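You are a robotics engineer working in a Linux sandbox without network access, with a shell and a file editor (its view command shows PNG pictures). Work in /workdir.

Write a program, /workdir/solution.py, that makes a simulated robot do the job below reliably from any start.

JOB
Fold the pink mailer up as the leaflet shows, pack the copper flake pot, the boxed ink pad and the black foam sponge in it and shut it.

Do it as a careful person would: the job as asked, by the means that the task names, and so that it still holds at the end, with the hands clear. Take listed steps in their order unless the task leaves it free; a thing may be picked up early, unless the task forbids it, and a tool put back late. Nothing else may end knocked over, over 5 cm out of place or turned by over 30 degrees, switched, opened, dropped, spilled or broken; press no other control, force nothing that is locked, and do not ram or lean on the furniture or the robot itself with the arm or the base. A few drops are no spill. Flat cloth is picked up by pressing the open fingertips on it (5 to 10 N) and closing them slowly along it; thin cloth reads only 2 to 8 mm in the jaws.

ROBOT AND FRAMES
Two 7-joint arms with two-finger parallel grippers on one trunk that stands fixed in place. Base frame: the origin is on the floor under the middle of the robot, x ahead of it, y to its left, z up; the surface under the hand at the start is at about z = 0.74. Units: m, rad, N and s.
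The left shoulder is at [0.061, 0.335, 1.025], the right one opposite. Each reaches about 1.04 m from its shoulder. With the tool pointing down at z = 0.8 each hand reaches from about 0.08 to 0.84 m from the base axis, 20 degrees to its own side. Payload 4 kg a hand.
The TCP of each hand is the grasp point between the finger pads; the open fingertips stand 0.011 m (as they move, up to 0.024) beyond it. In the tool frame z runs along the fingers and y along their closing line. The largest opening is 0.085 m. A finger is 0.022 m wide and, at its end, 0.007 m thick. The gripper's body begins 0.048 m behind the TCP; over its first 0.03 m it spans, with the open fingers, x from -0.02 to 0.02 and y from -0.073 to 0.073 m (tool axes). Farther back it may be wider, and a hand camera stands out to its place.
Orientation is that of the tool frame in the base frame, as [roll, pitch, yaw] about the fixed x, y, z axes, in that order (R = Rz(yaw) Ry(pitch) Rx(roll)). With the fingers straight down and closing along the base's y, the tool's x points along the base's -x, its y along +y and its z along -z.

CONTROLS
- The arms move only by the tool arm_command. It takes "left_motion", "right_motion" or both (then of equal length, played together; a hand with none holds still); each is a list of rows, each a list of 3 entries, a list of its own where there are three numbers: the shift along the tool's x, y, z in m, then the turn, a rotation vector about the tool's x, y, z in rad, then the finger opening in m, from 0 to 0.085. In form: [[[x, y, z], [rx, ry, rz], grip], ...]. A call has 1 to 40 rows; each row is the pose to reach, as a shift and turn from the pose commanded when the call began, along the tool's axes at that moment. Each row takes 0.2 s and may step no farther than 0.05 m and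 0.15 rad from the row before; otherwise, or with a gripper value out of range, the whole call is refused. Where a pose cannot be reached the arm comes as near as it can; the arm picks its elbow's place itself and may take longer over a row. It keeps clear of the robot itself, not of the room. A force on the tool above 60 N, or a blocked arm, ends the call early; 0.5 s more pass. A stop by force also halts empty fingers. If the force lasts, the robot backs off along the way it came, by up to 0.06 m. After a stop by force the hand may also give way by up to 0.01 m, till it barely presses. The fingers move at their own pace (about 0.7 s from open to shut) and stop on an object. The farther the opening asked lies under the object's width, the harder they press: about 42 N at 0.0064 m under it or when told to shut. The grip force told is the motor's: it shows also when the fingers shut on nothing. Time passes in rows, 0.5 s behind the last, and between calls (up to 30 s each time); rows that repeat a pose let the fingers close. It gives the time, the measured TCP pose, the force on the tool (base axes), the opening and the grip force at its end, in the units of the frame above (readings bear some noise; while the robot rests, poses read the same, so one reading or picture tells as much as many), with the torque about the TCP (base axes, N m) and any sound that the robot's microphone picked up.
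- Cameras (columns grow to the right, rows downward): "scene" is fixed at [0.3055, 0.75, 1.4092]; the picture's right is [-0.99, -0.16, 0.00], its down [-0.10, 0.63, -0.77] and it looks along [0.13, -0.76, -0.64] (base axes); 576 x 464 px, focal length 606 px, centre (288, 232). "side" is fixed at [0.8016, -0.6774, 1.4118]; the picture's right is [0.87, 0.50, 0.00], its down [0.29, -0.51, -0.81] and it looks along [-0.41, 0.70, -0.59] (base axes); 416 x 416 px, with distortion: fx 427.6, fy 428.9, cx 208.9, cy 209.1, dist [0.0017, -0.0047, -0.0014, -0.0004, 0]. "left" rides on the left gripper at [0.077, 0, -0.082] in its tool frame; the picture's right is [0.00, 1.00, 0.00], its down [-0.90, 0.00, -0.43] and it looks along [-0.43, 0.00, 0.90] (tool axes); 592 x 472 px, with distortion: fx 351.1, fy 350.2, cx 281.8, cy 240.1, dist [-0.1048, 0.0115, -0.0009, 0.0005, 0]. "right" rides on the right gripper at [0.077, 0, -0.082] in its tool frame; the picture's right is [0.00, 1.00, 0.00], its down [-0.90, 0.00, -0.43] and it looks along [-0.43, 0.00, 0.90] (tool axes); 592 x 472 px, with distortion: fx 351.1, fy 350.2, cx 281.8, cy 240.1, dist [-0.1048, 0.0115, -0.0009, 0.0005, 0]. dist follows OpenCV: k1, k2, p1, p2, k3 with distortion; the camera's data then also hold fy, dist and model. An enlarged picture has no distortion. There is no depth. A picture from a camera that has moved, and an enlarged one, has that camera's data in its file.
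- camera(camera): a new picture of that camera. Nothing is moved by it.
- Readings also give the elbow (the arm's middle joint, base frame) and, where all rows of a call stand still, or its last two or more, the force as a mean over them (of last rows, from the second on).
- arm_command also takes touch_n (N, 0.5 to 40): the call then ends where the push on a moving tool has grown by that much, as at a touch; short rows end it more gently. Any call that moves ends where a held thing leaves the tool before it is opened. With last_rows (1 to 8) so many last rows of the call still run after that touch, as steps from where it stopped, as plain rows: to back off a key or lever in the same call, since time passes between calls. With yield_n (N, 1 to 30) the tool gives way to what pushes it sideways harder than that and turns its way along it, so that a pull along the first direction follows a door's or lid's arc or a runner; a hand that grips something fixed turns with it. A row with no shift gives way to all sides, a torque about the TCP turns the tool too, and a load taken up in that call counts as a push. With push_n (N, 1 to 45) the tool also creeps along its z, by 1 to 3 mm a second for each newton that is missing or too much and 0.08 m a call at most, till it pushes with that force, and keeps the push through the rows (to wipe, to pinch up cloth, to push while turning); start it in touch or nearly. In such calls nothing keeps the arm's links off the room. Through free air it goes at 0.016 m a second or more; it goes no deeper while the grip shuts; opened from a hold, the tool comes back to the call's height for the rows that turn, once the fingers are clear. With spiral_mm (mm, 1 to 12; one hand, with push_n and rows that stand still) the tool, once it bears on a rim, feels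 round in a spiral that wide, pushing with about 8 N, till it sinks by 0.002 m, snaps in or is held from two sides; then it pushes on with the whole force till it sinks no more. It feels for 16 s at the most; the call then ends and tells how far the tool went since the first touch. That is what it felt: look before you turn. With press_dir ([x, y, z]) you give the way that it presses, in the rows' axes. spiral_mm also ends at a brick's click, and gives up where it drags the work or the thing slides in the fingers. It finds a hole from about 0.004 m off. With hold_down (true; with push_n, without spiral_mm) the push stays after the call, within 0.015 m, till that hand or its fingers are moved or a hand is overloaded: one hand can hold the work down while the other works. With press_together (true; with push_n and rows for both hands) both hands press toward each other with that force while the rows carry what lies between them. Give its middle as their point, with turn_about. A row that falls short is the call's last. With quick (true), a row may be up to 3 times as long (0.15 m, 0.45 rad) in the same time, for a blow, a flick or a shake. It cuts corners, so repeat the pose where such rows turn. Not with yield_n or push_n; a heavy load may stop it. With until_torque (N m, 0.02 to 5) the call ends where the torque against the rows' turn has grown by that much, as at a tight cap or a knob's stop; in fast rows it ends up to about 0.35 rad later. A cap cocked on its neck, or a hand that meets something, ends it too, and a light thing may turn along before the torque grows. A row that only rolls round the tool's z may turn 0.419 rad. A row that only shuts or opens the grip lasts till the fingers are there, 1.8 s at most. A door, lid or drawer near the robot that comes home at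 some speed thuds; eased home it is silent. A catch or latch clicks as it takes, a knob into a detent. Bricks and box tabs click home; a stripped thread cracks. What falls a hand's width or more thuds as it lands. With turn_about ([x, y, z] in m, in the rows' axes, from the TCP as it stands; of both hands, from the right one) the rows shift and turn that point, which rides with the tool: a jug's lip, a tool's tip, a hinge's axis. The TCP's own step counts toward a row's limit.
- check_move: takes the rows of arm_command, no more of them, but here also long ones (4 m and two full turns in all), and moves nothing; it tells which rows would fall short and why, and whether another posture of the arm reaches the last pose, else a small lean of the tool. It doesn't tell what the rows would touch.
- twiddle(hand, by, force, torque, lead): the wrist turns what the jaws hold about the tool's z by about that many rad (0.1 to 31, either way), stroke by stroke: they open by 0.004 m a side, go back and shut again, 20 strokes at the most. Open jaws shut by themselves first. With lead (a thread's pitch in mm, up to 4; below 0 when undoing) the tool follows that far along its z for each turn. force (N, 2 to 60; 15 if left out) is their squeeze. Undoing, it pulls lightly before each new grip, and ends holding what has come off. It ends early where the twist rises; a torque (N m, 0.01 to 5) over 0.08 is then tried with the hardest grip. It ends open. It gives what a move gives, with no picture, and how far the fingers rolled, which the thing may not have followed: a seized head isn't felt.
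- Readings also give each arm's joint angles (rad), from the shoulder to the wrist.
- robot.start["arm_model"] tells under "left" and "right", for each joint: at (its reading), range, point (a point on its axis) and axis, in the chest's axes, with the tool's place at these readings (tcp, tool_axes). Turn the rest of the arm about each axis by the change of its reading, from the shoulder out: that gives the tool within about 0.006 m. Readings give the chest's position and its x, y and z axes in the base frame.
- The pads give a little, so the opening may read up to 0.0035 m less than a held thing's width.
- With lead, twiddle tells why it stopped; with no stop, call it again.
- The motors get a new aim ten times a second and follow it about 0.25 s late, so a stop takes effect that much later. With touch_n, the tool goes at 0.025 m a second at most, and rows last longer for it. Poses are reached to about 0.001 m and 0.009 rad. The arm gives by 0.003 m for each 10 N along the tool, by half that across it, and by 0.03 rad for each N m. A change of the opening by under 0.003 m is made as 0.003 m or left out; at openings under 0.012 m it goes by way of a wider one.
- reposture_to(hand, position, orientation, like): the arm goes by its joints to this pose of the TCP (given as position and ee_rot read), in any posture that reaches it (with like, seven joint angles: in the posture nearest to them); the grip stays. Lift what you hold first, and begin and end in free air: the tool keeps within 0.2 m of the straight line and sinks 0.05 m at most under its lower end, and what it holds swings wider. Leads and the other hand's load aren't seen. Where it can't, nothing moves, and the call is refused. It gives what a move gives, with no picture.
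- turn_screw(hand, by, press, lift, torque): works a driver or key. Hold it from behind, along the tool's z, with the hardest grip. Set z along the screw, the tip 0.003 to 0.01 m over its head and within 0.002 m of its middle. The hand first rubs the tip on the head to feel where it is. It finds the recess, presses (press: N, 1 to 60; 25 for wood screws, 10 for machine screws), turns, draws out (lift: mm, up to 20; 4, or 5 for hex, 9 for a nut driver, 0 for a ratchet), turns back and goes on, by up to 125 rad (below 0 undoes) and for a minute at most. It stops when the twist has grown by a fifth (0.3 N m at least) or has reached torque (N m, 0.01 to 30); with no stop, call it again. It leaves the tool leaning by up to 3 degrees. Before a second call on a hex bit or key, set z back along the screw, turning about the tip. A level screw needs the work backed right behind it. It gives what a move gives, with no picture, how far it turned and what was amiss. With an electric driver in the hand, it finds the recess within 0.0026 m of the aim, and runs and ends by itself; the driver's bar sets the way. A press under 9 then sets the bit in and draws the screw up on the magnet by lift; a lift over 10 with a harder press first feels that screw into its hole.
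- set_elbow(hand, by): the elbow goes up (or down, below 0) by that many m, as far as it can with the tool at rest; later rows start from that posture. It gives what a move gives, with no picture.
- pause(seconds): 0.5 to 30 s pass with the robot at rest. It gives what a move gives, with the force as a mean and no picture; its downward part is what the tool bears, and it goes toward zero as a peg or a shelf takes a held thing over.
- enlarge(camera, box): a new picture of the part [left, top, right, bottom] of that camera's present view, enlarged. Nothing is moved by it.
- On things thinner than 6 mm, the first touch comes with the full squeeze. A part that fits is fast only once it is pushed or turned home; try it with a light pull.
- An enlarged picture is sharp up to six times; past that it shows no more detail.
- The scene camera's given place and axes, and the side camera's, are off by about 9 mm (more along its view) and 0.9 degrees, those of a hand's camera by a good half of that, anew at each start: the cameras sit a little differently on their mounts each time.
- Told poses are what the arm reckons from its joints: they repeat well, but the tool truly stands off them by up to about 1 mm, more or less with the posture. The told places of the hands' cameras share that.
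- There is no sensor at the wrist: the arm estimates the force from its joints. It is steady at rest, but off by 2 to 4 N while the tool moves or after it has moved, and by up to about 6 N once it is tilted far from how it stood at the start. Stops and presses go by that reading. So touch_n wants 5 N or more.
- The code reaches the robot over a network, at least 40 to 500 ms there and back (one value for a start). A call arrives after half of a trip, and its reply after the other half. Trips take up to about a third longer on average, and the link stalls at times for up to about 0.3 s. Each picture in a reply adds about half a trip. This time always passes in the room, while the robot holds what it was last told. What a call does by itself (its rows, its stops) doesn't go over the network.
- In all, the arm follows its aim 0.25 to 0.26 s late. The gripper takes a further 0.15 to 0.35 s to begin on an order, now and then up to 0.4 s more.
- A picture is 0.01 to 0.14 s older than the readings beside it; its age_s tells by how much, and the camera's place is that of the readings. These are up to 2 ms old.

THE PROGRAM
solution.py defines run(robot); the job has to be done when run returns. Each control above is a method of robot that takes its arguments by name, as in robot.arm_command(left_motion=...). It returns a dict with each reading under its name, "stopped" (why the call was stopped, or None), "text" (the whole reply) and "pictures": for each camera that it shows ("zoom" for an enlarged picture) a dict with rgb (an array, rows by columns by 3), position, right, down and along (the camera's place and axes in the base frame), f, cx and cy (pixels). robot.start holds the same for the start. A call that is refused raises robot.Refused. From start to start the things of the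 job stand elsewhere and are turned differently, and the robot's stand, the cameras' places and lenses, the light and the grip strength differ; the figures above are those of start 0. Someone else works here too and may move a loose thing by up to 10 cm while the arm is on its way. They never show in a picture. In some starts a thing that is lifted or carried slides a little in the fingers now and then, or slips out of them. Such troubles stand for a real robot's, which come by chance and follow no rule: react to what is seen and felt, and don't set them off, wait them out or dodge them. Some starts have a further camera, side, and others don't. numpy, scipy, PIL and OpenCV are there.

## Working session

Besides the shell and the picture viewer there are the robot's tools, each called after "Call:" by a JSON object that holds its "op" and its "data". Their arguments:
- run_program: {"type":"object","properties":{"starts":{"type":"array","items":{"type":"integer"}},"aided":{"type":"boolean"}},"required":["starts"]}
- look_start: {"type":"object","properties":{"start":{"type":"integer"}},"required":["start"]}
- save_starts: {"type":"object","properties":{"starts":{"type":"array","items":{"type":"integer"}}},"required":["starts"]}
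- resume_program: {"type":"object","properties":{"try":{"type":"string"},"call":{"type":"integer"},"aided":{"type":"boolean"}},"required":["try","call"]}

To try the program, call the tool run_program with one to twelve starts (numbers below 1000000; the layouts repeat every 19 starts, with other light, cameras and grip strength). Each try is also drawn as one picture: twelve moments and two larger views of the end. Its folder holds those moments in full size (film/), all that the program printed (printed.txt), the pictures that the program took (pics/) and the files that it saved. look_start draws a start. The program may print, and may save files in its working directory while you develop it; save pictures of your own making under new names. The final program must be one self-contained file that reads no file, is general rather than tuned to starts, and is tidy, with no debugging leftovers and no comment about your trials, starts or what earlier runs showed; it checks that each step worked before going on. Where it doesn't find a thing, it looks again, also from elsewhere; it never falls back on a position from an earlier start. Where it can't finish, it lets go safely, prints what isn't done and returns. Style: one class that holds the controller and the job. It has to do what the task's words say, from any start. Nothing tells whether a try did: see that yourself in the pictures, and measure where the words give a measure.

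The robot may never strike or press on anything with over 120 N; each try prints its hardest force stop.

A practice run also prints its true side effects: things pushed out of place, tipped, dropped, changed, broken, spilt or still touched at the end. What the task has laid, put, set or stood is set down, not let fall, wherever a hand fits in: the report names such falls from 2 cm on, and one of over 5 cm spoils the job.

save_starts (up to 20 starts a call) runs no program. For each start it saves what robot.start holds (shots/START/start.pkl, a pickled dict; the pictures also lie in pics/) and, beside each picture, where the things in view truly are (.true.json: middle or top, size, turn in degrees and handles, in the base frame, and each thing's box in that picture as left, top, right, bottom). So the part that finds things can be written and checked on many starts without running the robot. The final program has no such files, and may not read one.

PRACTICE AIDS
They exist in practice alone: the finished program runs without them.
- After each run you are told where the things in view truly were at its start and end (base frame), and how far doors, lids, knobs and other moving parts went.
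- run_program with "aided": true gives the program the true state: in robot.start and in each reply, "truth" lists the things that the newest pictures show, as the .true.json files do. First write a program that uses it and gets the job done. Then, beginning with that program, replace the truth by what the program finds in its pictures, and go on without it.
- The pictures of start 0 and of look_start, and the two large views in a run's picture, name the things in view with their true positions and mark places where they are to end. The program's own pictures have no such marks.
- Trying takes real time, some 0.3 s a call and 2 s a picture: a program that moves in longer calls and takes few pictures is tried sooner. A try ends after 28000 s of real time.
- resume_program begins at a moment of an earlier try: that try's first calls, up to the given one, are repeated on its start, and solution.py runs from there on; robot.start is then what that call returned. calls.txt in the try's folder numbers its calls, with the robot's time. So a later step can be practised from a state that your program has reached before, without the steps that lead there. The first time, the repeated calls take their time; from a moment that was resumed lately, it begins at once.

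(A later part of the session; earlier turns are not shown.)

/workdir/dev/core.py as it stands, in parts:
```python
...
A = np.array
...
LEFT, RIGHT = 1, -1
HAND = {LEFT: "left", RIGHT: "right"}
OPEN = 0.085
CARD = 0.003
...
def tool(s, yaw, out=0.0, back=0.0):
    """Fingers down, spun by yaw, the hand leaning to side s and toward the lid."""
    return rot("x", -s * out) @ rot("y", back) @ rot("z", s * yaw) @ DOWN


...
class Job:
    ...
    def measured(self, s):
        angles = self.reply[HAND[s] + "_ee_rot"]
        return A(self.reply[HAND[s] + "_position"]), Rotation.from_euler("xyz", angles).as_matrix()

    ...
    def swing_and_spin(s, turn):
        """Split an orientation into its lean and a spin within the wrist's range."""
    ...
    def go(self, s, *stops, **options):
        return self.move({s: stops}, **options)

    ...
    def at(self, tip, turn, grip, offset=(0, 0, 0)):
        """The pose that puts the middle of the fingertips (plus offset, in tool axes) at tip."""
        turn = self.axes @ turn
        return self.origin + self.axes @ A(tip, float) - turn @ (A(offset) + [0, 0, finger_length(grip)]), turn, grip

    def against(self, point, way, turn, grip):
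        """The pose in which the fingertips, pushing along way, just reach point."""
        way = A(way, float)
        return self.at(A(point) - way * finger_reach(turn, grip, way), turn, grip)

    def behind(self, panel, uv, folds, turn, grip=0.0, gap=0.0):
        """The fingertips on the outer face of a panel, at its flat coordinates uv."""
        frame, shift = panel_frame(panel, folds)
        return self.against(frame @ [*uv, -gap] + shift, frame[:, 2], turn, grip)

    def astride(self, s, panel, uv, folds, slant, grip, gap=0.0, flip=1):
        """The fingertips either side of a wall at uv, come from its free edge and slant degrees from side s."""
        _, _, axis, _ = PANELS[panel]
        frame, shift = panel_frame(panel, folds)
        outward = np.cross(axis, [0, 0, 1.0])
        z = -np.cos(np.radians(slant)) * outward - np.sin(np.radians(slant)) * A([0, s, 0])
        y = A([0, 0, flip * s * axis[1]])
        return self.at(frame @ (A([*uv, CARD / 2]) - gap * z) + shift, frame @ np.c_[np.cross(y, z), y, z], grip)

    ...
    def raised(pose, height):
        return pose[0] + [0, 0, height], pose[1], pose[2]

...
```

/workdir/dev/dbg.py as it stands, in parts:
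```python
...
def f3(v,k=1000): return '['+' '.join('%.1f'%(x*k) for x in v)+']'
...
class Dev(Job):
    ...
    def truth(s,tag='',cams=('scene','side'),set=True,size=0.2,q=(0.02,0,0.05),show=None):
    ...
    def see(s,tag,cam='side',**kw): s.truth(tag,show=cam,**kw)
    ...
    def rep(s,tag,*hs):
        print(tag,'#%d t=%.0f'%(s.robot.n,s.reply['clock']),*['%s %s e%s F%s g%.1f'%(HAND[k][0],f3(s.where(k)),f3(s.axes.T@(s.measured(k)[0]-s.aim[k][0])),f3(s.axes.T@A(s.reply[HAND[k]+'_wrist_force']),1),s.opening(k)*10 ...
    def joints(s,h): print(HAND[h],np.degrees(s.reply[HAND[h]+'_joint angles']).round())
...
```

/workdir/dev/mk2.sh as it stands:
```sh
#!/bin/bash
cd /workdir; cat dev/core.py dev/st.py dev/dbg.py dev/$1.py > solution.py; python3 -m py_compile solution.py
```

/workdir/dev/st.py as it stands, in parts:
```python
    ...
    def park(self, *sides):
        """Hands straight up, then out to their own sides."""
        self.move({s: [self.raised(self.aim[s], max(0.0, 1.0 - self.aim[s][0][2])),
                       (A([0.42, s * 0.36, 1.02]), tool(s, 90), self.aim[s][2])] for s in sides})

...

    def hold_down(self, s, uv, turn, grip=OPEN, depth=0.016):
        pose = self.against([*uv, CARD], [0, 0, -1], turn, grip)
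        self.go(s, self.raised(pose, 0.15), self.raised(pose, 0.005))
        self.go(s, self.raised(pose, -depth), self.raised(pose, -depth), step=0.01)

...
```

Call:
{"op": "run_program", "data": {"starts": [8], "aided": true}}

```text
start 8: the program ran to its end; ended at 53 s after 27 calls; force stops 0; side effects: none; picture: runs/022_start8/film.png
truly, at the start (base frame, m): pink mailer middle [0.376, 0.015, 0.741], turned -89.0 degrees; copper flake pot middle [0.301, 0.36, 0.756], turned 168.0 degrees; pink mailer inside top [0.38, 0.015, 0.743], turned -89.0 degrees; boxed ink pad middle [0.312, -0.302, 0.751], turned -135.0 degrees; black foam sponge middle [0.442, -0.252, 0.749]; pink mailer right inner wall middle [0.381, -0.179, 0.741], turned to 0.0 degrees (shut 90.0, open 0.0); pink mailer right back ear middle [0.466, -0.098, 0.741], turned to 0.0 degrees (shut 90.0, open 0.0); pink mailer right wall top middle [0.38, -0.145, 0.741], turned to 0.0 degrees (shut 90.0, open 0.0); pink mailer right lid wing middle [0.554, -0.086, 0.741], turned to 0.0 degrees (shut 90.0, open 0.0); pink mailer right outer wall middle [0.379, -0.11, 0.741], turned to -0.0 degrees (shut 90.0, open 0.0); pink mailer left back ear middle [0.46, 0.132, 0.741], turned to 0.0 degrees (shut 90.0, open 0.0); pink mailer left wall top middle [0.372, 0.175, 0.741], turned to 0.0 degrees (shut 90.0, open 0.0); pink mailer left outer wall middle [0.373, 0.14, 0.741], turned to -0.0 degrees (shut 90.0, open 0.0); pink mailer left inner wall middle [0.371, 0.209, 0.741], turned to 0.0 degrees (shut 90.0, open 0.0); pink mailer right front ear middle [0.292, -0.102, 0.741], turned to -0.0 degrees (shut 90.0, open 0.0); pink mailer left lid wing middle [0.548,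 0.125, 0.741], turned to 0.0 degrees (shut 90.0, open 0.0)
truly, at the end (base frame, m): pink mailer middle [0.381, 0.014, 0.742], turned -88.0 degrees; copper flake pot middle [0.301, 0.36, 0.756], turned 168.0 degrees; pink mailer inside top [0.385, 0.014, 0.743], turned -88.0 degrees; boxed ink pad middle [0.312, -0.302, 0.751], turned -135.0 degrees; black foam sponge middle [0.442, -0.252, 0.749]; pink mailer back wall middle [0.469, 0.017, 0.742], turned to -0.0 degrees (shut 90.0, open 0.0); pink mailer right outer wall middle [0.385, -0.111, 0.742], turned to 0.0 degrees (shut 90.0, open 0.0); pink mailer front wall middle [0.293, 0.012, 0.742], turned to 0.0 degrees (shut 90.0, open 0.0); pink mailer right back ear middle [0.471, -0.098, 0.742], turned to 0.0 degrees (shut 90.0, open 0.0); pink mailer right wall top middle [0.386, -0.145, 0.742], turned to -0.0 degrees (shut 90.0, open 0.0); pink mailer right front ear middle [0.298, -0.103, 0.742], turned to 0.0 degrees (shut 90.0, open 0.0); pink mailer left outer wall middle [0.377, 0.139, 0.742], turned to 0.0 degrees (shut 90.0, open 0.0); pink mailer left back ear middle [0.464, 0.132, 0.742], turned to 0.0 degrees (shut 90.0, open 0.0); pink mailer lid middle [0.555, 0.02, 0.742], turned to -0.0 degrees (shut 90.0, open 0.0); pink mailer left front ear middle [0.291, 0.127, 0.742], turned to 0.0 degrees (shut 90.0, open 0.0); pink mailer right lid wing middle [0.559, -0.085, 0.742], turned to 0.0 degrees (shut 90.0, open 0.0)
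truly, parts that move: pink mailer right inner wall turns from 90 (shut) to 0 (open) degrees: 0 at the start, 0 to 0 on the way, -0 at the end; pink mailer right back ear turns from 90 (shut) to 0 (open) degrees: 0 at the start, 0 to 0 on the way, 0 at the end; pink mailer right wall top turns from 90 (shut) to 0 (open) degrees: 0 at the start, 0 to 0 on the way, -0 at the end; pink mailer right lid wing turns from 90 (shut) to 0 (open) degrees: 0 at the start, 0 to 0 on the way, 0 at the end; pink mailer right outer wall turns from 90 (shut) to 0 (open) degrees: -0 at the start, -0 to -0 on the way, 0 at the end; pink mailer left back ear turns from 90 (shut) to 0 (open) degrees: 0 at the start, 0 to 0 on the way, 0 at the end; pink mailer left wall top turns from 90 (shut) to 0 (open) degrees: 0 at the start, 0 to 0 on the way, 0 at the end; pink mailer left outer wall turns from 90 (shut) to 0 (open) degrees: -0 at the start, -0 to 0.1 on the way, 0 at the end
left [-7.  8. -3. 97.  0. 75. 94.]
right [-9.  8. -5. 97.  1. 75. 94.]
  #6 start  ([0.376, 0.015, 0.741], 1.0, 0)
hold #8 t=22 l [22.3 -20.3 5.9] e[0.2 -0.4 14.8] F[-4.6 3.5 29.7] g85.7
  #15 lifted  ([0.382, 0.014, 0.741], 2.0, 0)
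top #18 t=46 l [21.2 -21.6 5.2] e[5.3 -2.4 14.2] F[2.6 -0.1 24.9] g86.9 r [-19.8 -35.5 35.5] e[-0.4 -0.5 -0.5] F[-3.4 1.8 -0.3] g0.0
  #21 140  ([0.382, 0.014, 0.741], 2.0, 0)
  #24 rest  ([0.382, 0.014, 0.741], 2.0, 0)
   >> 25 stopped in row 3 (left hand): the held thing left the tool; the commanded pose is now the measured one
  #27 parked  ([0.381, 0.014, 0.742], 2.0, 0)
```

```bash
cd /workdir && cat > dev/x2.py <<'E'
def fw(b):
    b.robot.camera(camera='side'); T=b.robot.fresh
    if 'pink mailer front wall' not in T: b.robot.camera(camera='scene')
    return b.robot.T['pink mailer front wall']['now']
def exp(b):
    s=RIGHT
    b.aim[LEFT]=(b.aim[LEFT][0]-A([0,0,0.0148]),*b.aim[LEFT][1:])
    for lean,dz,over,top in((5,-0.0008,0.010,14),(5,-0.003,0.010,14),(0,-0.003,0.010,14),(-5,-0.003,0.010,14),(12,-0.003,0.010,14)):
        b.truth('start'); print('TRIAL',lean,dz,over)
        turn, grip = tool(s, 90, back=-lean), 0.035
        def pad(angle, radius, height=0.0):
            a = np.radians(angle)
            return b.at([-0.0565 - radius * np.cos(a), s * 0.035, height + radius * np.sin(a)], turn, grip, (0, s * grip / 2, 0))
        b.go(s, pad(0, 0.069, 0.05), pad(0, 0.069, 0.008))
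        b.go(s, pad(0, 0.069,dz)); b.rep('dn',s)
        r=0.063-over
        b.go(s, pad(0, r,dz), step=0.003); b.rep('pre',s)
        for a in (5,10,top):
            b.go(s, pad(a, r), step=0.003); b.rep('a%d F=%.1f'%(a,fw(b)),s)
        b.go(s, pad(top, 0.085))
E
dev/mk2.sh x2; head -12 runs/022*/calls.txt | cut -c1-150
```

```text
1 1.9 s arm_command
2 7.1 s reposture_to
3 9.0 s arm_command
4 13.6 s reposture_to
5 14.0 s camera
6 14.6 s camera
7 19.9 s arm_command
8 21.6 s arm_command
9 26.1 s arm_command
10 27.2 s arm_command
11 29.3 s arm_command
12 34.9 s arm_command
```

Call:
{"op": "resume_program", "data": {"try": "022_start8", "call": 8, "aided": true}}

```text
start 8: the program ran to its end; ended at 90 s after 60 calls; force stops 0; side effects: order box is still touched; picture: runs/023_start8/film.png
truly, at the start (base frame, m): pink mailer middle [0.376, 0.015, 0.741], turned -89.0 degrees; copper flake pot middle [0.301, 0.36, 0.756], turned 168.0 degrees; pink mailer inside top [0.38, 0.015, 0.743], turned -89.0 degrees; boxed ink pad middle [0.312, -0.302, 0.751], turned -135.0 degrees; black foam sponge middle [0.442, -0.252, 0.749]; pink mailer right inner wall middle [0.381, -0.179, 0.741], turned to 0.0 degrees (shut 90.0, open 0.0); pink mailer right back ear middle [0.466, -0.098, 0.741], turned to 0.0 degrees (shut 90.0, open 0.0); pink mailer right wall top middle [0.38, -0.145, 0.741], turned to 0.0 degrees (shut 90.0, open 0.0); pink mailer right lid wing middle [0.554, -0.086, 0.741], turned to 0.0 degrees (shut 90.0, open 0.0); pink mailer right outer wall middle [0.379, -0.11, 0.741], turned to -0.0 degrees (shut 90.0, open 0.0); pink mailer left back ear middle [0.46, 0.132, 0.741], turned to 0.0 degrees (shut 90.0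, open 0.0); pink mailer left wall top middle [0.372, 0.175, 0.741], turned to 0.0 degrees (shut 90.0, open 0.0); pink mailer left outer wall middle [0.373, 0.14, 0.741], turned to -0.0 degrees (shut 90.0, open 0.0); pink mailer left inner wall middle [0.371, 0.209, 0.741], turned to 0.0 degrees (shut 90.0, open 0.0); pink mailer right front ear middle [0.292, -0.102, 0.741], turned to -0.0 degrees (shut 90.0, open 0.0); pink mailer left lid wing middle [0.548, 0.125, 0.741], turned to 0.0 degrees (shut 90.0, open 0.0)
truly, at the end (base frame, m): pink mailer middle [0.41, 0.014, 0.741], turned -87.0 degrees; copper flake pot middle [0.301, 0.36, 0.756], turned 168.0 degrees; pink mailer inside top [0.414, 0.014, 0.743], turned -87.0 degrees; boxed ink pad middle [0.312, -0.302, 0.751], turned -135.0 degrees; black foam sponge middle [0.442, -0.252, 0.749]; pink mailer front wall middle [0.323, 0.01, 0.742], turned to 1.2 degrees (shut 90.0, open 0.0); pink mailer back wall middle [0.498, 0.018, 0.741], turned to -0.0 degrees (shut 90.0, open 0.0); pink mailer right outer wall middle [0.416, -0.111, 0.742], turned to 0.0 degrees (shut 90.0, open 0.0); pink mailer right front ear middle [0.329, -0.105, 0.742], turned to 0.0 degrees (shut 90.0, open 0.0); pink mailer right back ear middle [0.502, -0.097, 0.742], turned to 0.0 degrees (shut 90.0, open 0.0); pink mailer right wall top middle [0.418, -0.146, 0.742], turned to 0.0 degrees (shut 90.0, open 0.0); pink mailer left outer wall middle [0.405, 0.139, 0.742], turned to 0.0 degrees (shut 90.0, open 0.0); pink mailer left front ear middle [0.319, 0.125, 0.742], turned to 0.0 degrees (shut 90.0, open 0.0); pink mailer left back ear middle [0.492, 0.133, 0.742], turned to 0.1 degrees (shut 90.0, open 0.0); pink mailer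 right inner wall middle [0.419, -0.18, 0.742], turned to 0.0 degrees (shut 90.0, open 0.0); pink mailer lid middle [0.585, 0.022, 0.742], turned to 0.0 degrees (shut 90.0, open 0.0)
truly, parts that move: pink mailer right inner wall turns from 90 (shut) to 0 (open) degrees: 0 at the start, 0 to 0 on the way, 0 at the end; pink mailer right back ear turns from 90 (shut) to 0 (open) degrees: 0 at the start, 0 to 0 on the way, 0 at the end; pink mailer right wall top turns from 90 (shut) to 0 (open) degrees: 0 at the start, 0 to 0 on the way, 0 at the end; pink mailer right lid wing turns from 90 (shut) to 0 (open) degrees: 0 at the start, 0 to 0 on the way, 0 at the end; pink mailer right outer wall turns from 90 (shut) to 0 (open) degrees: -0 at the start, -0 to -0 on the way, 0 at the end; pink mailer left back ear turns from 90 (shut) to 0 (open) degrees: 0 at the start, 0 to 0.1 on the way, 0.1 at the end; pink mailer left wall top turns from 90 (shut) to 0 (open) degrees: 0 at the start, 0 to 0 on the way, 0 at the end; pink mailer left outer wall turns from 90 (shut) to 0 (open) degrees: -0 at the start, -0 to -0 on the way, 0 at the end
1
dn #4 t=28 r [-107.2 -34.2 2.4] e[0.8 0.7 1.7] F[-1.0 0.2 2.0] g35.5
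pre #5 t=30 r [-96.5 -34.6 1.9] e[-4.2 0.3 1.2] F[-11.7 -0.5 2.7] g36.7
a5 F=3.1 #7 t=31 r [-95.9 -35.1 5.4] e[-3.8 -0.1 -0.8] F[-10.9 -0.4 -2.7] g36.7
a10 F=7.1 #9 t=33 r [-95.3 -35.2 9.7] e[-3.8 -0.2 -1.0] F[-10.3 -0.9 -2.0] g36.7
a14 F=10.4 #11 t=35 r [-94.8 -35.3 13.3] e[-4.0 -0.2 -1.1] F[-10.3 -1.5 -1.9] g36.7
  #14 start  ([0.381, 0.014, 0.741], 2.0, 0)
TRIAL 5 -0.003 0.01
dn #16 t=40 r [-107.5 -33.8 2.0] e[0.6 1.1 3.5] F[-1.7 -0.9 7.8] g36.0
pre #17 t=42 r [-100.6 -33.7 1.8] e[-8.1 1.3 3.3] F[-16.2 0.3 8.8] g37.9
   >> 18 stopped in row 3 (right hand): the held thing left the tool; the commanded pose is now the measured one
a5 F=0.8 #19 t=44 r [-97.3 -35.8 3.1] e[0.0 0.0 0.0] F[-1.4 0.6 -1.2] g34.1
a10 F=1.1 #21 t=46 r [-90.8 -34.3 11.6] e[0.5 0.6 0.9] F[-1.8 1.1 0.4] g34.1
a14 F=1.1 #23 t=48 r [-90.1 -33.9 14.7] e[0.3 1.0 0.3] F[-2.2 0.7 0.4] g34.1
  #26 start F=1 ([0.387, 0.013, 0.741], 2.0, 0)
TRIAL 0 -0.003 0.01
dn #28 t=54 r [-105.7 -34.2 2.3] e[2.0 0.7 5.3] F[-0.5 -1.4 12.7] g34.8
pre #29 t=56 r [-95.4 -33.8 0.7] e[-3.3 1.1 3.7] F[-8.4 0.3 10.1] g36.0
   >> 30 stopped in row 3 (right hand): the held thing left the tool; the commanded pose is now the measured one
a5 F=0.0 #31 t=58 r [-90.5 -34.4 5.0] e[0.0 0.0 0.0] F[-2.3 0.1 0.9] g35.5
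a10 F=0.0 #33 t=60 r [-91.2 -34.7 8.6] e[0.0 0.3 -0.6] F[-2.8 0.5 0.7] g35.5
a14 F=0.0 #35 t=61 r [-90.8 -35.0 13.0] e[-0.4 -0.1 0.2] F[-1.7 0.8 -0.5] g35.5
  #38 start  ([0.396, 0.014, 0.741], 2.0, 0)
TRIAL -5 -0.003 0.01
dn #40 t=67 r [-103.3 -34.1 2.1] e[4.4 0.7 6.6] F[4.3 -2.3 13.1] g37.2
pre #41 t=69 r [-95.2 -33.9 1.3] e[-2.9 1.0 5.8] F[-6.7 1.0 13.1] g36.5
   >> 42 stopped in row 3 (right hand): the held thing left the tool; the commanded pose is now the measured one
a5 F=-0.0 #43 t=71 r [-92.2 -35.3 3.5] e[0.0 0.0 0.0] F[-2.3 0.4 1.5] g34.8
a10 F=-0.0 #45 t=73 r [-90.7 -34.7 8.1] e[0.6 0.3 0.4] F[-0.8 1.0 -0.1] g34.3
a14 F=-0.0 #47 t=75 r [-90.3 -34.6 11.4] e[0.2 0.4 0.1] F[-1.7 0.8 0.1] g34.3
  #50 start  ([0.401, 0.014, 0.741], 2.0, 0)
TRIAL 12 -0.003 0.01
dn #52 t=80 r [-109.3 -34.6 4.7] e[-0.9 0.4 4.1] F[-4.8 0.1 11.0] g34.8
pre #53 t=83 r [-95.0 -33.8 4.5] e[-2.4 1.2 4.0] F[-8.2 0.5 10.8] g35.3
a5 F=1.6 #55 t=84 r [-92.5 -35.2 7.8] e[-0.3 -0.1 -0.5] F[-3.2 0.5 -0.4] g34.3
a10 F=1.2 #57 t=86 r [-91.8 -34.1 12.7] e[-0.2 0.8 -0.1] F[-1.3 -0.4 -0.4] g34.3
a14 F=1.2 #59 t=88 r [-90.8 -34.9 16.5] e[-0.0 0.1 0.0] F[-1.2 0.9 -1.4] g34.3
```

```bash
cd /workdir && cat > dev/x2.py <<'E'
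def fw(b):
    b.robot.camera(camera='side'); T=b.robot.fresh
    if 'pink mailer front wall' not in T: b.robot.camera(camera='scene')
    return b.robot.T['pink mailer front wall']['now']
def exp(b):
    s=RIGHT
    for name,turn,grip,off in(('pad5',tool(s,90,back=-5),0.035,(0,s*0.0175,0)),('pad0',tool(s,90),0.035,(0,s*0.0175,0)),('pad85',tool(s,90,back=-3),0.085,(0,s*0.0425,0)),
                          ('side0',tool(s,0),0.0,(-0.011,0,0)),('vertex',tool(s,90,out=25),0.035,(0,s*0.0175,0)),('back',tool(s,90,back=3),0.0,(0,-s*0.0067,0))):
        b.truth('start'); print('TRIAL',name)
        H=b.against([0.022,-0.03,CARD],[0,0,-1],tool(-s,180,back=22),OPEN)
        b.go(-s,b.raised(H,0.01)); b.go(-s,b.raised(H,0.01)); b.go(-s,b.raised(H,-0.01)); b.go(-s,b.aim[-s],push_n=45,hold_down=True); b.rep('hold',-s); b.aim[-s]=(*b.measured(-s),OPEN)
        low=0.011*abs(turn[2,0])
        def pad(angle, radius, height=0.0):
            a = np.radians(angle)
            return b.at([-0.0565 - radius * np.cos(a), s * 0.035, low+height + radius * np.sin(a)], turn, grip, off)
        b.go(s, pad(0, 0.069, 0.05), pad(0, 0.069, 0.008))
        b.go(s, pad(0, 0.069,-0.0012)); b.rep('dn',s)
        r=0.049
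        b.go(s, pad(0, r,-0.0012), step=0.003); b.rep('pre')
        b.go(s, pad(16, r), step=0.003); a=fw(b); b.rep('up F=%.1f'%a,s)
        while a>4 and r<0.062:
            r+=0.0015; b.go(s, pad(16, r)); a=fw(b); print('   r%.1f F=%.1f f%s'%(r*1e3,a,f3(b.reply['right_wrist_force'],1)),end='')
        b.go(s, pad(16, 0.08),pad(16,0.08,0.03)); b.rep('free',s)
E
dev/mk2.sh x2
```

```text
(no output)
```

Call:
{"op": "resume_program", "data": {"try": "022_start8", "call": 7, "aided": true}}

```text
start 8: the program ran to its end; ended at 152 s after 110 calls; force stops 3, the hardest at 66 N; side effects: order box is still touched; picture: runs/024_start8/film.png
truly, at the start (base frame, m): pink mailer middle [0.376, 0.015, 0.741], turned -89.0 degrees; copper flake pot middle [0.301, 0.36, 0.756], turned 168.0 degrees; pink mailer inside top [0.38, 0.015, 0.743], turned -89.0 degrees; boxed ink pad middle [0.312, -0.302, 0.751], turned -135.0 degrees; black foam sponge middle [0.442, -0.252, 0.749]; pink mailer right inner wall middle [0.381, -0.179, 0.741], turned to 0.0 degrees (shut 90.0, open 0.0); pink mailer right back ear middle [0.466, -0.098, 0.741], turned to 0.0 degrees (shut 90.0, open 0.0); pink mailer right wall top middle [0.38, -0.145, 0.741], turned to 0.0 degrees (shut 90.0, open 0.0); pink mailer right lid wing middle [0.554, -0.086, 0.741], turned to 0.0 degrees (shut 90.0, open 0.0); pink mailer right outer wall middle [0.379, -0.11, 0.741], turned to -0.0 degrees (shut 90.0, open 0.0); pink mailer left back ear middle [0.46, 0.132, 0.741], turned to 0.0 degrees (shut 90.0, open 0.0); pink mailer left wall top middle [0.372, 0.175, 0.741], turned to 0.0 degrees (shut 90.0, open 0.0); pink mailer left outer wall middle [0.373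, 0.14, 0.741], turned to -0.0 degrees (shut 90.0, open 0.0); pink mailer left inner wall middle [0.371, 0.209, 0.741], turned to 0.0 degrees (shut 90.0, open 0.0); pink mailer right front ear middle [0.292, -0.102, 0.741], turned to -0.0 degrees (shut 90.0, open 0.0); pink mailer left lid wing middle [0.548, 0.125, 0.741], turned to 0.0 degrees (shut 90.0, open 0.0)
truly, at the end (base frame, m): pink mailer middle [0.394, 0.009, 0.741], turned -87.0 degrees; copper flake pot middle [0.301, 0.36, 0.756], turned 168.0 degrees; pink mailer inside top [0.398, 0.009, 0.743], turned -87.0 degrees; boxed ink pad middle [0.312, -0.302, 0.751], turned -135.0 degrees; black foam sponge middle [0.442, -0.252, 0.749]; pink mailer back wall middle [0.482, 0.014, 0.742], turned to 0.0 degrees (shut 90.0, open 0.0); pink mailer right outer wall middle [0.402, -0.116, 0.742], turned to 0.0 degrees (shut 90.0, open 0.0); pink mailer front wall middle [0.307, 0.004, 0.742], turned to 0.3 degrees (shut 90.0, open 0.0); pink mailer right back ear middle [0.488, -0.101, 0.742], turned to 0.1 degrees (shut 90.0, open 0.0); pink mailer right front ear middle [0.315, -0.111, 0.742], turned to 0.0 degrees (shut 90.0, open 0.0); pink mailer right wall top middle [0.404, -0.151, 0.742], turned to -0.0 degrees (shut 90.0, open 0.0); pink mailer lid middle [0.569, 0.02, 0.742], turned to -0.0 degrees (shut 90.0, open 0.0); pink mailer left outer wall middle [0.387, 0.134, 0.742], turned to 0.4 degrees (shut 90.0, open 0.0); pink mailer left back ear middle [0.474, 0.129, 0.742], turned to 0.1 degrees (shut 90.0, open 0.0); pink mailer right inner wall middle [0.406, -0.185, 0.742], turned to -0.0 degrees (shut 90.0, open 0.0); pink mailer right lid wing middle [0.575, -0.086, 0.742], turned to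 0.0 degrees (shut 90.0, open 0.0)
truly, parts that move: pink mailer right inner wall turns from 90 (shut) to 0 (open) degrees: 0 at the start, 0 to 0 on the way, -0 at the end; pink mailer right back ear turns from 90 (shut) to 0 (open) degrees: 0 at the start, 0 to 0.1 on the way, 0.1 at the end; pink mailer right wall top turns from 90 (shut) to 0 (open) degrees: 0 at the start, 0 to 0 on the way, -0 at the end; pink mailer right lid wing turns from 90 (shut) to 0 (open) degrees: 0 at the start, 0 to 0.1 on the way, 0 at the end; pink mailer right outer wall turns from 90 (shut) to 0 (open) degrees: -0 at the start, -0 to 0.1 on the way, 0 at the end; pink mailer left back ear turns from 90 (shut) to 0 (open) degrees: 0 at the start, 0 to 0.1 on the way, 0.1 at the end; pink mailer left wall top turns from 90 (shut) to 0 (open) degrees: 0 at the start, 0 to 0 on the way, 0 at the end; pink mailer left outer wall turns from 90 (shut) to 0 (open) degrees: -0 at the start, -0 to 0.4 on the way, 0.4 at the end
85.2
pre #43 t=72 l [22.3 -34.5 4.9] e[1.5 -2.1 -1.0] F[4.6 1.7 36.4] g86.4 r [-74.4 -34.8 1.6] e[-11.1 0.2 0.6] F[-21.8 -0.6 6.0] g85.7
up F=11.0 #45 t=74 r [-71.1 -35.6 13.9] e[-9.8 -0.5 -1.8] F[-21.1 -0.3 1.0] g85.7
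   r50.5 F=11.8 f[-18.7 -0.4 0.2]   r52.0 F=11.7 f[-15.3 -0.8 -0.1]   r53.5 F=11.7 f[-13.7 -0.3 -0.7]   r55.0 F=12.5 f[-11.2 -1.2 -1.0]   r56.5 F=0.1 f[-3.4 0.2 0.3]free #56 t=85 r [-90.1 -34.8 54.7] e[0.9 0.1 0.4] F[-0.5 0.0 -0.7] g85.2
  #58 start  ([0.384, 0.012, 0.741], 2.0, 0)
TRIAL side0
hold #62 t=90 l [19.2 -32.6 4.4] e[-3.0 -2.7 7.4] F[-5.1 6.3 51.2] g87.1
dn #64 t=96 r [-136.0 -33.5 0.2] e[0.5 1.3 1.4] F[-1.6 1.6 0.9] g0.0
pre #65 t=99 l [21.2 -32.9 4.1] e[2.0 -0.2 -0.3] F[-1.7 4.8 49.2] g87.6 r [-127.8 -34.5 0.4] e[-10.8 0.4 1.6] F[-21.9 0.5 7.9] g0.0
up F=10.8 #67 t=100 r [-124.5 -34.9 12.0] e[-9.4 0.1 -1.5] F[-18.6 0.7 -0.1] g0.0
   r50.5 F=11.1 f[-16.0 0.4 -0.6]   r52.0 F=11.7 f[-14.6 1.0 -0.7]   r53.5 F=11.9 f[-12.4 0.2 -1.1]   r55.0 F=-0.0 f[-1.2 1.3 -0.1]free #76 t=109 r [-143.4 -34.3 53.3] e[0.9 0.6 1.2] F[-2.1 -0.1 -0.1] g0.0
  #78 start  ([0.389, 0.011, 0.741], 2.0, 0)
TRIAL vertex
   >> 81 stopped in row 1 (left hand): the force on the tool passed its limit at 66 N (the readings are from after the stop); the commanded pose is now the measured one
hold #82 t=115 l [19.6 -31.3 5.0] e[-0.1 -0.4 -0.5] F[0.3 1.5 15.0] g86.9
dn #84 t=121 r [-105.1 -33.8 7.0] e[2.7 1.1 3.5] F[1.3 1.8 9.4] g35.3
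pre #85 t=124 l [20.5 -32.4 4.3] e[0.7 -1.1 -0.6] F[5.0 4.2 37.8] g87.6 r [-98.7 -34.9 6.0] e[-10.2 0.0 2.5] F[-15.3 1.7 11.1] g37.7
   >> 86 stopped in row 5 (right hand): the held thing left the tool; the commanded pose is now the measured one
up F=0.1 #87 t=126 r [-97.3 -35.6 13.8] e[0.0 0.0 0.0] F[-1.0 1.5 0.0] g34.1
free #88 t=128 r [-115.8 -35.6 57.1] e[0.1 -0.5 0.4] F[-0.6 0.7 0.1] g34.3
  #90 start  ([0.391, 0.01, 0.741], 3.0, 0)
TRIAL back
hold #94 t=133 l [18.4 -31.8 4.1] e[-3.7 -1.8 7.1] F[-5.5 7.4 52.9] g87.6
dn #96 t=136 r [-132.0 -34.9 0.3] e[0.1 0.1 1.2] F[-1.2 1.7 0.0] g0.0
pre #97 t=139 l [20.6 -33.0 3.6] e[2.1 -1.1 -0.5] F[-1.6 5.0 47.3] g88.1 r [-121.2 -36.2 0.3] e[-8.5 -1.1 1.1] F[-16.3 1.2 5.6] g0.0
up F=10.5 #99 t=141 r [-119.7 -36.5 11.6] e[-8.9 -1.4 -2.3] F[-16.5 1.8 -0.1] g0.0
   r50.5 F=10.6 f[-15.4 0.2 -0.3]   r52.0 F=11.7 f[-12.1 0.1 -0.7]   r53.5 F=11.8 f[-10.8 1.0 -1.6]   r55.0 F=11.9 f[-8.9 0.2 -2.2]   r56.5 F=0.3 f[-7.8 0.1 -1.9]free #110 t=152 r [-140.4 -35.4 52.2] e[-0.3 -0.5 -0.2] F[-1.2 1.0 -0.5] g0.0
```

```bash
cd /workdir && head -45 runs/024*/printed.txt
```

```text
  #2 start  ([0.376, 0.015, 0.741], 1.0, 0)
TRIAL pad5
hold #6 t=26 l [22.1 -30.9 5.9] e[0.0 -1.0 8.8] F[-1.3 2.4 27.2] g85.7
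dn #8 t=30 r [-107.5 -34.6 2.3] e[0.5 0.4 2.0] F[-2.4 -0.8 3.6] g35.5
pre #9 t=33 l [23.0 -32.3 5.2] e[0.8 -1.4 -0.6] F[3.0 5.0 46.2] g85.9 r [-98.0 -34.3 1.8] e[-9.5 0.7 1.5] F[-18.9 1.6 6.5] g37.9
up F=10.9 #11 t=35 r [-95.7 -35.4 13.9] e[-9.1 -0.3 -1.1] F[-18.2 -0.1 0.4] g36.5
   r50.5 F=11.1 f[-16.8 0.4 -0.3]   r52.0 F=11.1 f[-15.0 -0.3 -0.8]   r53.5 F=12.3 f[-13.6 0.0 -1.0]   r55.0 F=12.3 f[-10.2 -0.1 -1.8]   r56.5 F=0.0 f[-2.7 0.2 -0.9]free #22 t=46 r [-114.8 -33.8 54.2] e[1.1 1.1 0.6] F[-2.0 1.2 -1.4] g34.1
  #24 start  ([0.38, 0.014, 0.741], 2.0, 0)
TRIAL pad0
   >> 27 stopped in row 1 (left hand): the force on the tool passed its limit at 65 N (the readings are from after the stop); the commanded pose is now the measured one
hold #28 t=52 l [21.1 -31.5 6.2] e[-0.0 -0.1 -0.3] F[-0.2 1.1 13.4] g85.7
dn #30 t=54 r [-105.8 -33.6 2.5] e[2.0 1.4 3.7] F[-1.2 0.2 8.9] g34.3
pre #31 t=56 l [20.8 -31.6 5.4] e[-0.4 -0.2 -0.7] F[1.0 6.0 37.4] g85.7 r [-89.8 -33.1 3.1] e[-1.6 1.8 4.3] F[-7.8 0.8 10.1] g35.3
up F=-0.0 #33 t=58 r [-84.7 -33.6 14.2] e[1.4 1.2 0.7] F[-1.7 1.7 0.8] g34.1
free #34 t=60 r [-115.1 -33.6 52.8] e[0.8 1.2 0.7] F[-3.2 0.5 -0.7] g34.1
  #36 start  ([0.38, 0.014, 0.741], 2.0, 0)
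TRIAL pad85
   >> 39 stopped in row 1 (left hand): the force on the tool passed its limit at 60 N (the readings are from after the stop); the commanded pose is now the measured one
hold #40 t=66 l [20.5 -32.5 6.0] e[0.1 -0.1 -0.4] F[-1.0 0.7 16.1] g85.7
dn #42 t=70 r [-82.0 -33.4 2.3] e[1.0 1.6 1.3] F[-2.1 -0.1 3.9] g85.2
pre #43 t=72 l [22.3 -34.5 4.9] e[1.5 -2.1 -1.0] F[4.6 1.7 36.4] g86.4 r [-74.4 -34.8 1.6] e[-11.1 0.2 0.6] F[-21.8 -0.6 6.0] g85.7
up F=11.0 #45 t=74 r [-71.1 -35.6 13.9] e[-9.8 -0.5 -1.8] F[-21.1 -0.3 1.0] g85.7
   r50.5 F=11.8 f[-18.7 -0.4 0.2]   r52.0 F=11.7 f[-15.3 -0.8 -0.1]   r53.5 F=11.7 f[-13.7 -0.3 -0.7]   r55.0 F=12.5 f[-11.2 -1.2 -1.0]   r56.5 F=0.1 f[-3.4 0.2 0.3]free #56 t=85 r [-90.1 -34.8 54.7] e[0.9 0.1 0.4] F[-0.5 0.0 -0.7] g85.2
  #58 start  ([0.384, 0.012, 0.741], 2.0, 0)
TRIAL side0
hold #62 t=90 l [19.2 -32.6 4.4] e[-3.0 -2.7 7.4] F[-5.1 6.3 51.2] g87.1
dn #64 t=96 r [-136.0 -33.5 0.2] e[0.5 1.3 1.4] F[-1.6 1.6 0.9] g0.0
pre #65 t=99 l [21.2 -32.9 4.1] e[2.0 -0.2 -0.3] F[-1.7 4.8 49.2] g87.6 r [-127.8 -34.5 0.4] e[-10.8 0.4 1.6] F[-21.9 0.5 7.9] g0.0
up F=10.8 #67 t=100 r [-124.5 -34.9 12.0] e[-9.4 0.1 -1.5] F[-18.6 0.7 -0.1] g0.0
   r50.5 F=11.1 f[-16.0 0.4 -0.6]   r52.0 F=11.7 f[-14.6 1.0 -0.7]   r53.5 F=11.9 f[-12.4 0.2 -1.1]   r55.0 F=-0.0 f[-1.2 1.3 -0.1]free #76 t=109 r [-143.4 -34.3 53.3] e[0.9 0.6 1.2] F[-2.1 -0.1 -0.1] g0.0
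  #78 start  ([0.389, 0.011, 0.741], 2.0, 0)
TRIAL vertex
   >> 81 stopped in row 1 (left hand): the force on the tool passed its limit at 66 N (the readings are from after the stop); the commanded pose is now the measured one
hold #82 t=115 l [19.6 -31.3 5.0] e[-0.1 -0.4 -0.5] F[0.3 1.5 15.0] g86.9
dn #84 t=121 r [-105.1 -33.8 7.0] e[2.7 1.1 3.5] F[1.3 1.8 9.4] g35.3
pre #85 t=124 l [20.5 -32.4 4.3] e[0.7 -1.1 -0.6] F[5.0 4.2 37.8] g87.6 r [-98.7 -34.9 6.0] e[-10.2 0.0 2.5] F[-15.3 1.7 11.1] g37.7
   >> 86 stopped in row 5 (right hand): the held thing left the tool; the commanded pose is now the measured one
up F=0.1 #87 t=126 r [-97.3 -35.6 13.8] e[0.0 0.0 0.0] F[-1.0 1.5 0.0] g34.1
free #88 t=128 r [-115.8 -35.6 57.1] e[0.1 -0.5 0.4] F[-0.6 0.7 0.1] g34.3
  #90 start  ([0.391, 0.01, 0.741], 3.0, 0)
TRIAL back
hold #94 t=133 l [18.4 -31.8 4.1] e[-3.7 -1.8 7.1] F[-5.5 7.4 52.9] g87.6
dn #96 t=136 r [-132.0 -34.9 0.3] e[0.1 0.1 1.2] F[-1.2 1.7 0.0] g0.0
pre #97 t=139 l [20.6 -33.0 3.6] e[2.1 -1.1 -0.5] F[-1.6 5.0 47.3] g88.1 r [-121.2 -36.2 0.3] e[-8.5 -1.1 1.1] F[-16.3 1.2 5.6] g0.0
up F=10.5 #99 t=141 r [-119.7 -36.5 11.6] e[-8.9 -1.4 -2.3] F[-16.5 1.8 -0.1] g0.0
```

```bash
cd /workdir
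python3 - <<'E'
s=open('/workdir/dev/st.py').read()
i=s.index('    def hold_down')
s=s[:i]+'''    def force(self, s):
        return A(self.reply[HAND[s] + "_wrist_force"])

    def bear_down(self, s, newtons):
        """Lower a hand that is in touch until it presses with about that force."""
        for _ in range(4):
            missing = newtons - self.force(s)[2]
            if missing < 3:
                break
            self.go(s, self.raised(self.aim[s], -min(missing / 2800, 0.012)), step=0.006)

    def hold_down(self, s, uv, turn, newtons, grip=OPEN):
        pose = self.against([*uv, CARD], [0, 0, -1], turn, grip)
        self.go(s, self.raised(pose, 0.16), self.raised(pose, 0.005))
        self.go(s, self.raised(pose, -0.008), step=0.006)
        self.bear_down(s, newtons)

    def ease_off(self, s):
        """Take the load off a pressing hand, then lift it."""
        pose = (*self.measured(s), self.aim[s][2])
        self.go(s, self.raised(pose, 0.005), step=0.01)
        self.go(s, self.raised(pose, 0.02))

    def lift_front_edge(self, s):
        turn = tool(s, 90, back=3)
        def tip(angle, radius, height=-0.0015):
            a = np.radians(angle)
            return self.at([-0.0632 - radius * np.cos(a), s * 0.035, height + radius * np.sin(a)], turn, 0.0)
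        self.go(s, tip(0, 0.07, 0.12), tip(0, 0.07, 0.006))
        self.go(s, tip(0, 0.07), tip(0, 0.048), step=0.004); self.rep('pre')
        self.go(s, *[tip(a, 0.048) for a in range(5, 56, 10)], step=0.004); self.rep('up'); self.truth('up',set=False)
        self.go(s, tip(55, 0.07), tip(40, 0.1), step=0.02)

    def raise_front(self, s, to):
        turn = tool(s, 90, back=-25)
        floor = [self.against([u, s * 0.035, z], [0, 0, -1], turn, 0.0) for u, z in ((-0.14, 0.04), (-0.135, 0.0005), (-0.112, 0.0005))]
        arc = [self.behind("front", (-0.107, s * 0.035), {"front": a}, turn) for a in np.linspace(20, to, 10)]
        self.go(s, *floor, *arc, step=0.015)
        return arc

    def pinch_front(self, s, v, angle, slant=0.0):
        """Take the front wall by its faces, as a handle."""
        def pose(fold, grip, gap=0.0):
            return self.astride(s, "front", (-0.085, v), {"front": fold}, slant, grip, gap)
        self.go(s, self.raised(pose(angle, 0.04, 0.06), 0.1), pose(angle, 0.04, 0.06), pose(angle, 0.04))
        self.go(s, *[pose(angle, 0.0)] * 4)
        return pose
'''
open('/workdir/dev/st.py','w').write(s)
E
cat > dev/x1.py <<'E'
def exp(b):
    b.truth('start'); s=RIGHT
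    b.hold_down(-s,(0.022,s*0.02),tool(-s,180,back=22),42); b.rep('hold',-s)
    b.lift_front_edge(s); b.truth('lifted')
    arc=b.raise_front(s,140); b.rep('top'); b.see('140',size=0.15,set=False)
    b.go(s,*arc[-2:3:-1]); b.truth('rest'); b.ease_off(-s)
    b.park(LEFT,RIGHT); b.truth('parked')
    if b.folds['front']<60: return
    h=-s; F=b.folds['front']
    pose=b.pinch_front(h,h*0.04,F); b.rep('pinch',h); b.joints(h); b.see('pinch',set=False)
    b.go(h,pose(F-10,0),pose(F-20,0)); b.rep('tilt',h); b.see('tilt',set=False); b.joints(h)
    print({k[12:]:t['centre'] for k,t in b.robot.T.items() if k[12:] in('lid','back wall','tuck flap','right inner wall')})
E
dev/mk2.sh x1; python3 - <<'E'
import sys; sys.path.insert(0,'/workdir'); import solution as S, numpy as np
class J(S.Job):
    def __init__(s): s.origin=np.zeros(3); s.axes=np.eye(3)
j=J()
for s in(1,-1):
  for pn in('front','back'):
    p=j.astride(s,pn,(-0.085 if pn=='front' else 0.085,0),{pn:90},0,0); print(s,pn,p[0].round(3),p[1][:,0].round(2),p[1][:,2].round(2),j.swing_and_spin(s,p[1])[1])
E
```

```text
1 front [-0.056  0.     0.006] [ 0. -1.  0.] [-0.  0.  1.] 90.0
1 back [0.056 0.    0.006] [ 0. -1.  0.] [0. 0. 1.] 90.0
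-1 front [-0.056  0.     0.006] [0. 1. 0.] [-0.  0.  1.] -90.0
-1 back [0.056 0.    0.006] [0. 1. 0.] [0. 0. 1.] -90.0
```

```bash
cd /workdir && sed -i 's/outward = np.cross(axis, \[0, 0, 1.0\])/outward = np.cross([0, 0, 1.0], axis)/; s/y = A(\[0, 0, flip \* s \* axis\[1\]\])/y = A([0, 0, -flip * s * axis[1]])/' dev/core.py && dev/mk2.sh x1; python3 - <<'E'
import sys; sys.path.insert(0,'/workdir'); import solution as S, numpy as np
class J(S.Job):
    def __init__(s): s.origin=np.zeros(3); s.axes=np.eye(3)
j=J()
for s in(1,-1):
  for pn in('front','back'):
    p=j.astride(s,pn,(-0.085 if pn=='front' else 0.085,0),{pn:90},20,0); print(s,pn,p[0].round(3),p[1][:,0].round(2),p[1][:,2].round(2),j.swing_and_spin(s,p[1])[1])
E
```

```text
1 front [-0.056  0.008  0.053] [-0.   -0.94  0.34] [ 0.   -0.34 -0.94] 90.0
1 back [0.056 0.008 0.053] [ 0.   -0.94  0.34] [-0.   -0.34 -0.94] 90.0
-1 front [-0.056 -0.008  0.053] [-0.    0.94  0.34] [ 0.    0.34 -0.94] -90.0
-1 back [ 0.056 -0.008  0.053] [0.   0.94 0.34] [-0.    0.34 -0.94] -90.0
```

Call:
{"op": "resume_program", "data": {"try": "022_start8", "call": 4, "aided": true}}

```text
start 8: the program ran to its end; ended at 71 s after 34 calls; force stops 0; side effects: order box front is still touched; picture: runs/025_start8/film.png
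truly, at the start (base frame, m): pink mailer middle [0.376, 0.015, 0.741], turned -89.0 degrees; copper flake pot middle [0.301, 0.36, 0.756], turned 168.0 degrees; pink mailer inside top [0.38, 0.015, 0.743], turned -89.0 degrees; boxed ink pad middle [0.312, -0.302, 0.751], turned -135.0 degrees; black foam sponge middle [0.442, -0.252, 0.749]; pink mailer right inner wall middle [0.381, -0.179, 0.741], turned to 0.0 degrees (shut 90.0, open 0.0); pink mailer right back ear middle [0.466, -0.098, 0.741], turned to 0.0 degrees (shut 90.0, open 0.0); pink mailer right wall top middle [0.38, -0.145, 0.741], turned to 0.0 degrees (shut 90.0, open 0.0); pink mailer right lid wing middle [0.554, -0.086, 0.741], turned to 0.0 degrees (shut 90.0, open 0.0); pink mailer right outer wall middle [0.379, -0.11, 0.741], turned to -0.0 degrees (shut 90.0, open 0.0); pink mailer left back ear middle [0.46, 0.132, 0.741], turned to 0.0 degrees (shut 90.0, open 0.0); pink mailer left wall top middle [0.372, 0.175, 0.741], turned to 0.0 degrees (shut 90.0, open 0.0); pink mailer left outer wall middle [0.373, 0.14, 0.741], turned to -0.0 degrees (shut 90.0, open 0.0); pink mailer left inner wall middle [0.371, 0.209, 0.741], turned to 0.0 degrees (shut 90.0, open 0.0); pink mailer right front ear middle [0.292, -0.102, 0.741], turned to -0.0 degrees (shut 90.0, open 0.0); pink mailer left lid wing middle [0.548, 0.125, 0.741], turned to 0.0 degrees (shut 90.0, open 0.0)
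truly, at the end (base frame, m): pink mailer middle [0.387, 0.014, 0.742], turned -88.0 degrees; copper flake pot middle [0.301, 0.36, 0.756], turned 168.0 degrees; pink mailer inside top [0.391, 0.014, 0.743], turned -88.0 degrees; boxed ink pad middle [0.312, -0.302, 0.751], turned -135.0 degrees; black foam sponge middle [0.442, -0.252, 0.749]; pink mailer front wall middle [0.314, 0.011, 0.768], turned to 57.9 degrees (shut 90.0, open 0.0); pink mailer left front ear middle [0.31, 0.126, 0.767], turned to -0.9 degrees (shut 90.0, open 0.0); pink mailer left outer wall middle [0.383, 0.139, 0.742], turned to 0.1 degrees (shut 90.0, open 0.0); pink mailer left wall top middle [0.381, 0.173, 0.742], turned to 0.0 degrees (shut 90.0, open 0.0); pink mailer right front ear middle [0.318, -0.104, 0.767], turned to -0.9 degrees (shut 90.0, open 0.0); pink mailer left inner wall middle [0.38, 0.208, 0.742], turned to 0.0 degrees (shut 90.0, open 0.0); pink mailer back wall middle [0.475, 0.017, 0.742], turned to -0.0 degrees (shut 90.0, open 0.0); pink mailer right outer wall middle [0.392, -0.111, 0.742], turned to 0.1 degrees (shut 90.0, open 0.0); pink mailer left back ear middle [0.469, 0.132, 0.742], turned to 0.2 degrees (shut 90.0, open 0.0); pink mailer right wall top middle [0.393, -0.146, 0.742], turned to -0.0 degrees (shut 90.0, open 0.0); pink mailer right back ear middle [0.478, -0.098, 0.742], turned to 0.1 degrees (shut 90.0, open 0.0)
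truly, parts that move: pink mailer right inner wall turns from 90 (shut) to 0 (open) degrees: 0 at the start, 0 to 0 on the way, -0 at the end; pink mailer right back ear turns from 90 (shut) to 0 (open) degrees: 0 at the start, 0 to 0.1 on the way, 0.1 at the end; pink mailer right wall top turns from 90 (shut) to 0 (open) degrees: 0 at the start, 0 to 0 on the way, -0 at the end; pink mailer right lid wing turns from 90 (shut) to 0 (open) degrees: 0 at the start, 0 to 0 on the way, 0 at the end; pink mailer right outer wall turns from 90 (shut) to 0 (open) degrees: -0 at the start, -0 to 0.1 on the way, 0.1 at the end; pink mailer left back ear turns from 90 (shut) to 0 (open) degrees: 0 at the start, 0 to 0.3 on the way, 0.2 at the end; pink mailer left wall top turns from 90 (shut) to 0 (open) degrees: 0 at the start, 0 to 0 on the way, 0 at the end; pink mailer left outer wall turns from 90 (shut) to 0 (open) degrees: -0 at the start, -0 to 0.4 on the way, 0.1 at the end
  #2 start  ([0.376, 0.015, 0.741], 1.0, 0)
hold #7 t=25 l [21.9 -20.8 5.7] e[-0.2 -0.9 20.3] F[-6.5 6.2 40.4] g85.9
pre #9 t=31 l [27.2 -23.4 4.7] e[5.0 -3.4 19.3] F[0.8 1.6 35.5] g86.9 r [-117.6 -35.6 0.3] e[-6.1 -0.6 1.7] F[-12.4 -1.9 3.7] g0.0
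up #10 t=36 l [29.1 -23.6 4.5] e[6.8 -3.6 19.1] F[2.3 1.4 33.7] g87.1 r [-99.6 -36.1 39.8] e[-8.4 -0.9 1.9] F[-16.6 -1.8 8.2] g0.0
  #12 up F=39 ([0.385, 0.013, 0.741], 2.0, 0)
  #15 lifted F=16 ([0.385, 0.013, 0.741], 2.0, 0)
top #16 t=45 l [19.9 -21.6 4.5] e[6.9 -3.5 19.1] F[2.5 1.4 33.7] g87.1 r [-20.9 -33.9 38.2] e[-1.4 1.1 2.2] F[-8.7 2.6 1.5] g0.0
  #19 140 F=137 Lfe=-5 Rfe=-5 ([0.385, 0.013, 0.741], 2.0, 0)
  #22 rest F=78 Lfe=-1 Rfe=-1 ([0.385, 0.013, 0.741], 2.0, 0)
   >> 23 stopped in row 3 (left hand): the held thing left the tool; the commanded pose is now the measured one
  #27 parked Lfe=-1 Rfe=-1 ([0.386, 0.013, 0.742], 2.0, 0)
pinch #29 t=66 l [-61.3 39.9 30.1] e[1.2 -0.1 0.8] F[0.4 -1.2 2.2] g2.9
left [ 47.  32. -12. 125.  46.  23. -11.]
  #31 pinch F=78 Lfe=-1 Rfe=-1 ([0.387, 0.013, 0.742], 2.0, 0)
tilt #32 t=70 l [-71.5 40.1 26.5] e[0.1 0.2 0.8] F[1.1 -0.3 3.5] g2.9
  #34 tilt F=58 Lfe=-1 Rfe=-1 ([0.387, 0.014, 0.742], 2.0, 0)
left [ 61.  39. -19. 135.  92.  43. -76.]
{'right inner wall': [0.393, -0.181, 0.742], 'back wall': [0.475, 0.017, 0.742], 'lid': [0.56, 0.02, 0.742]}
```

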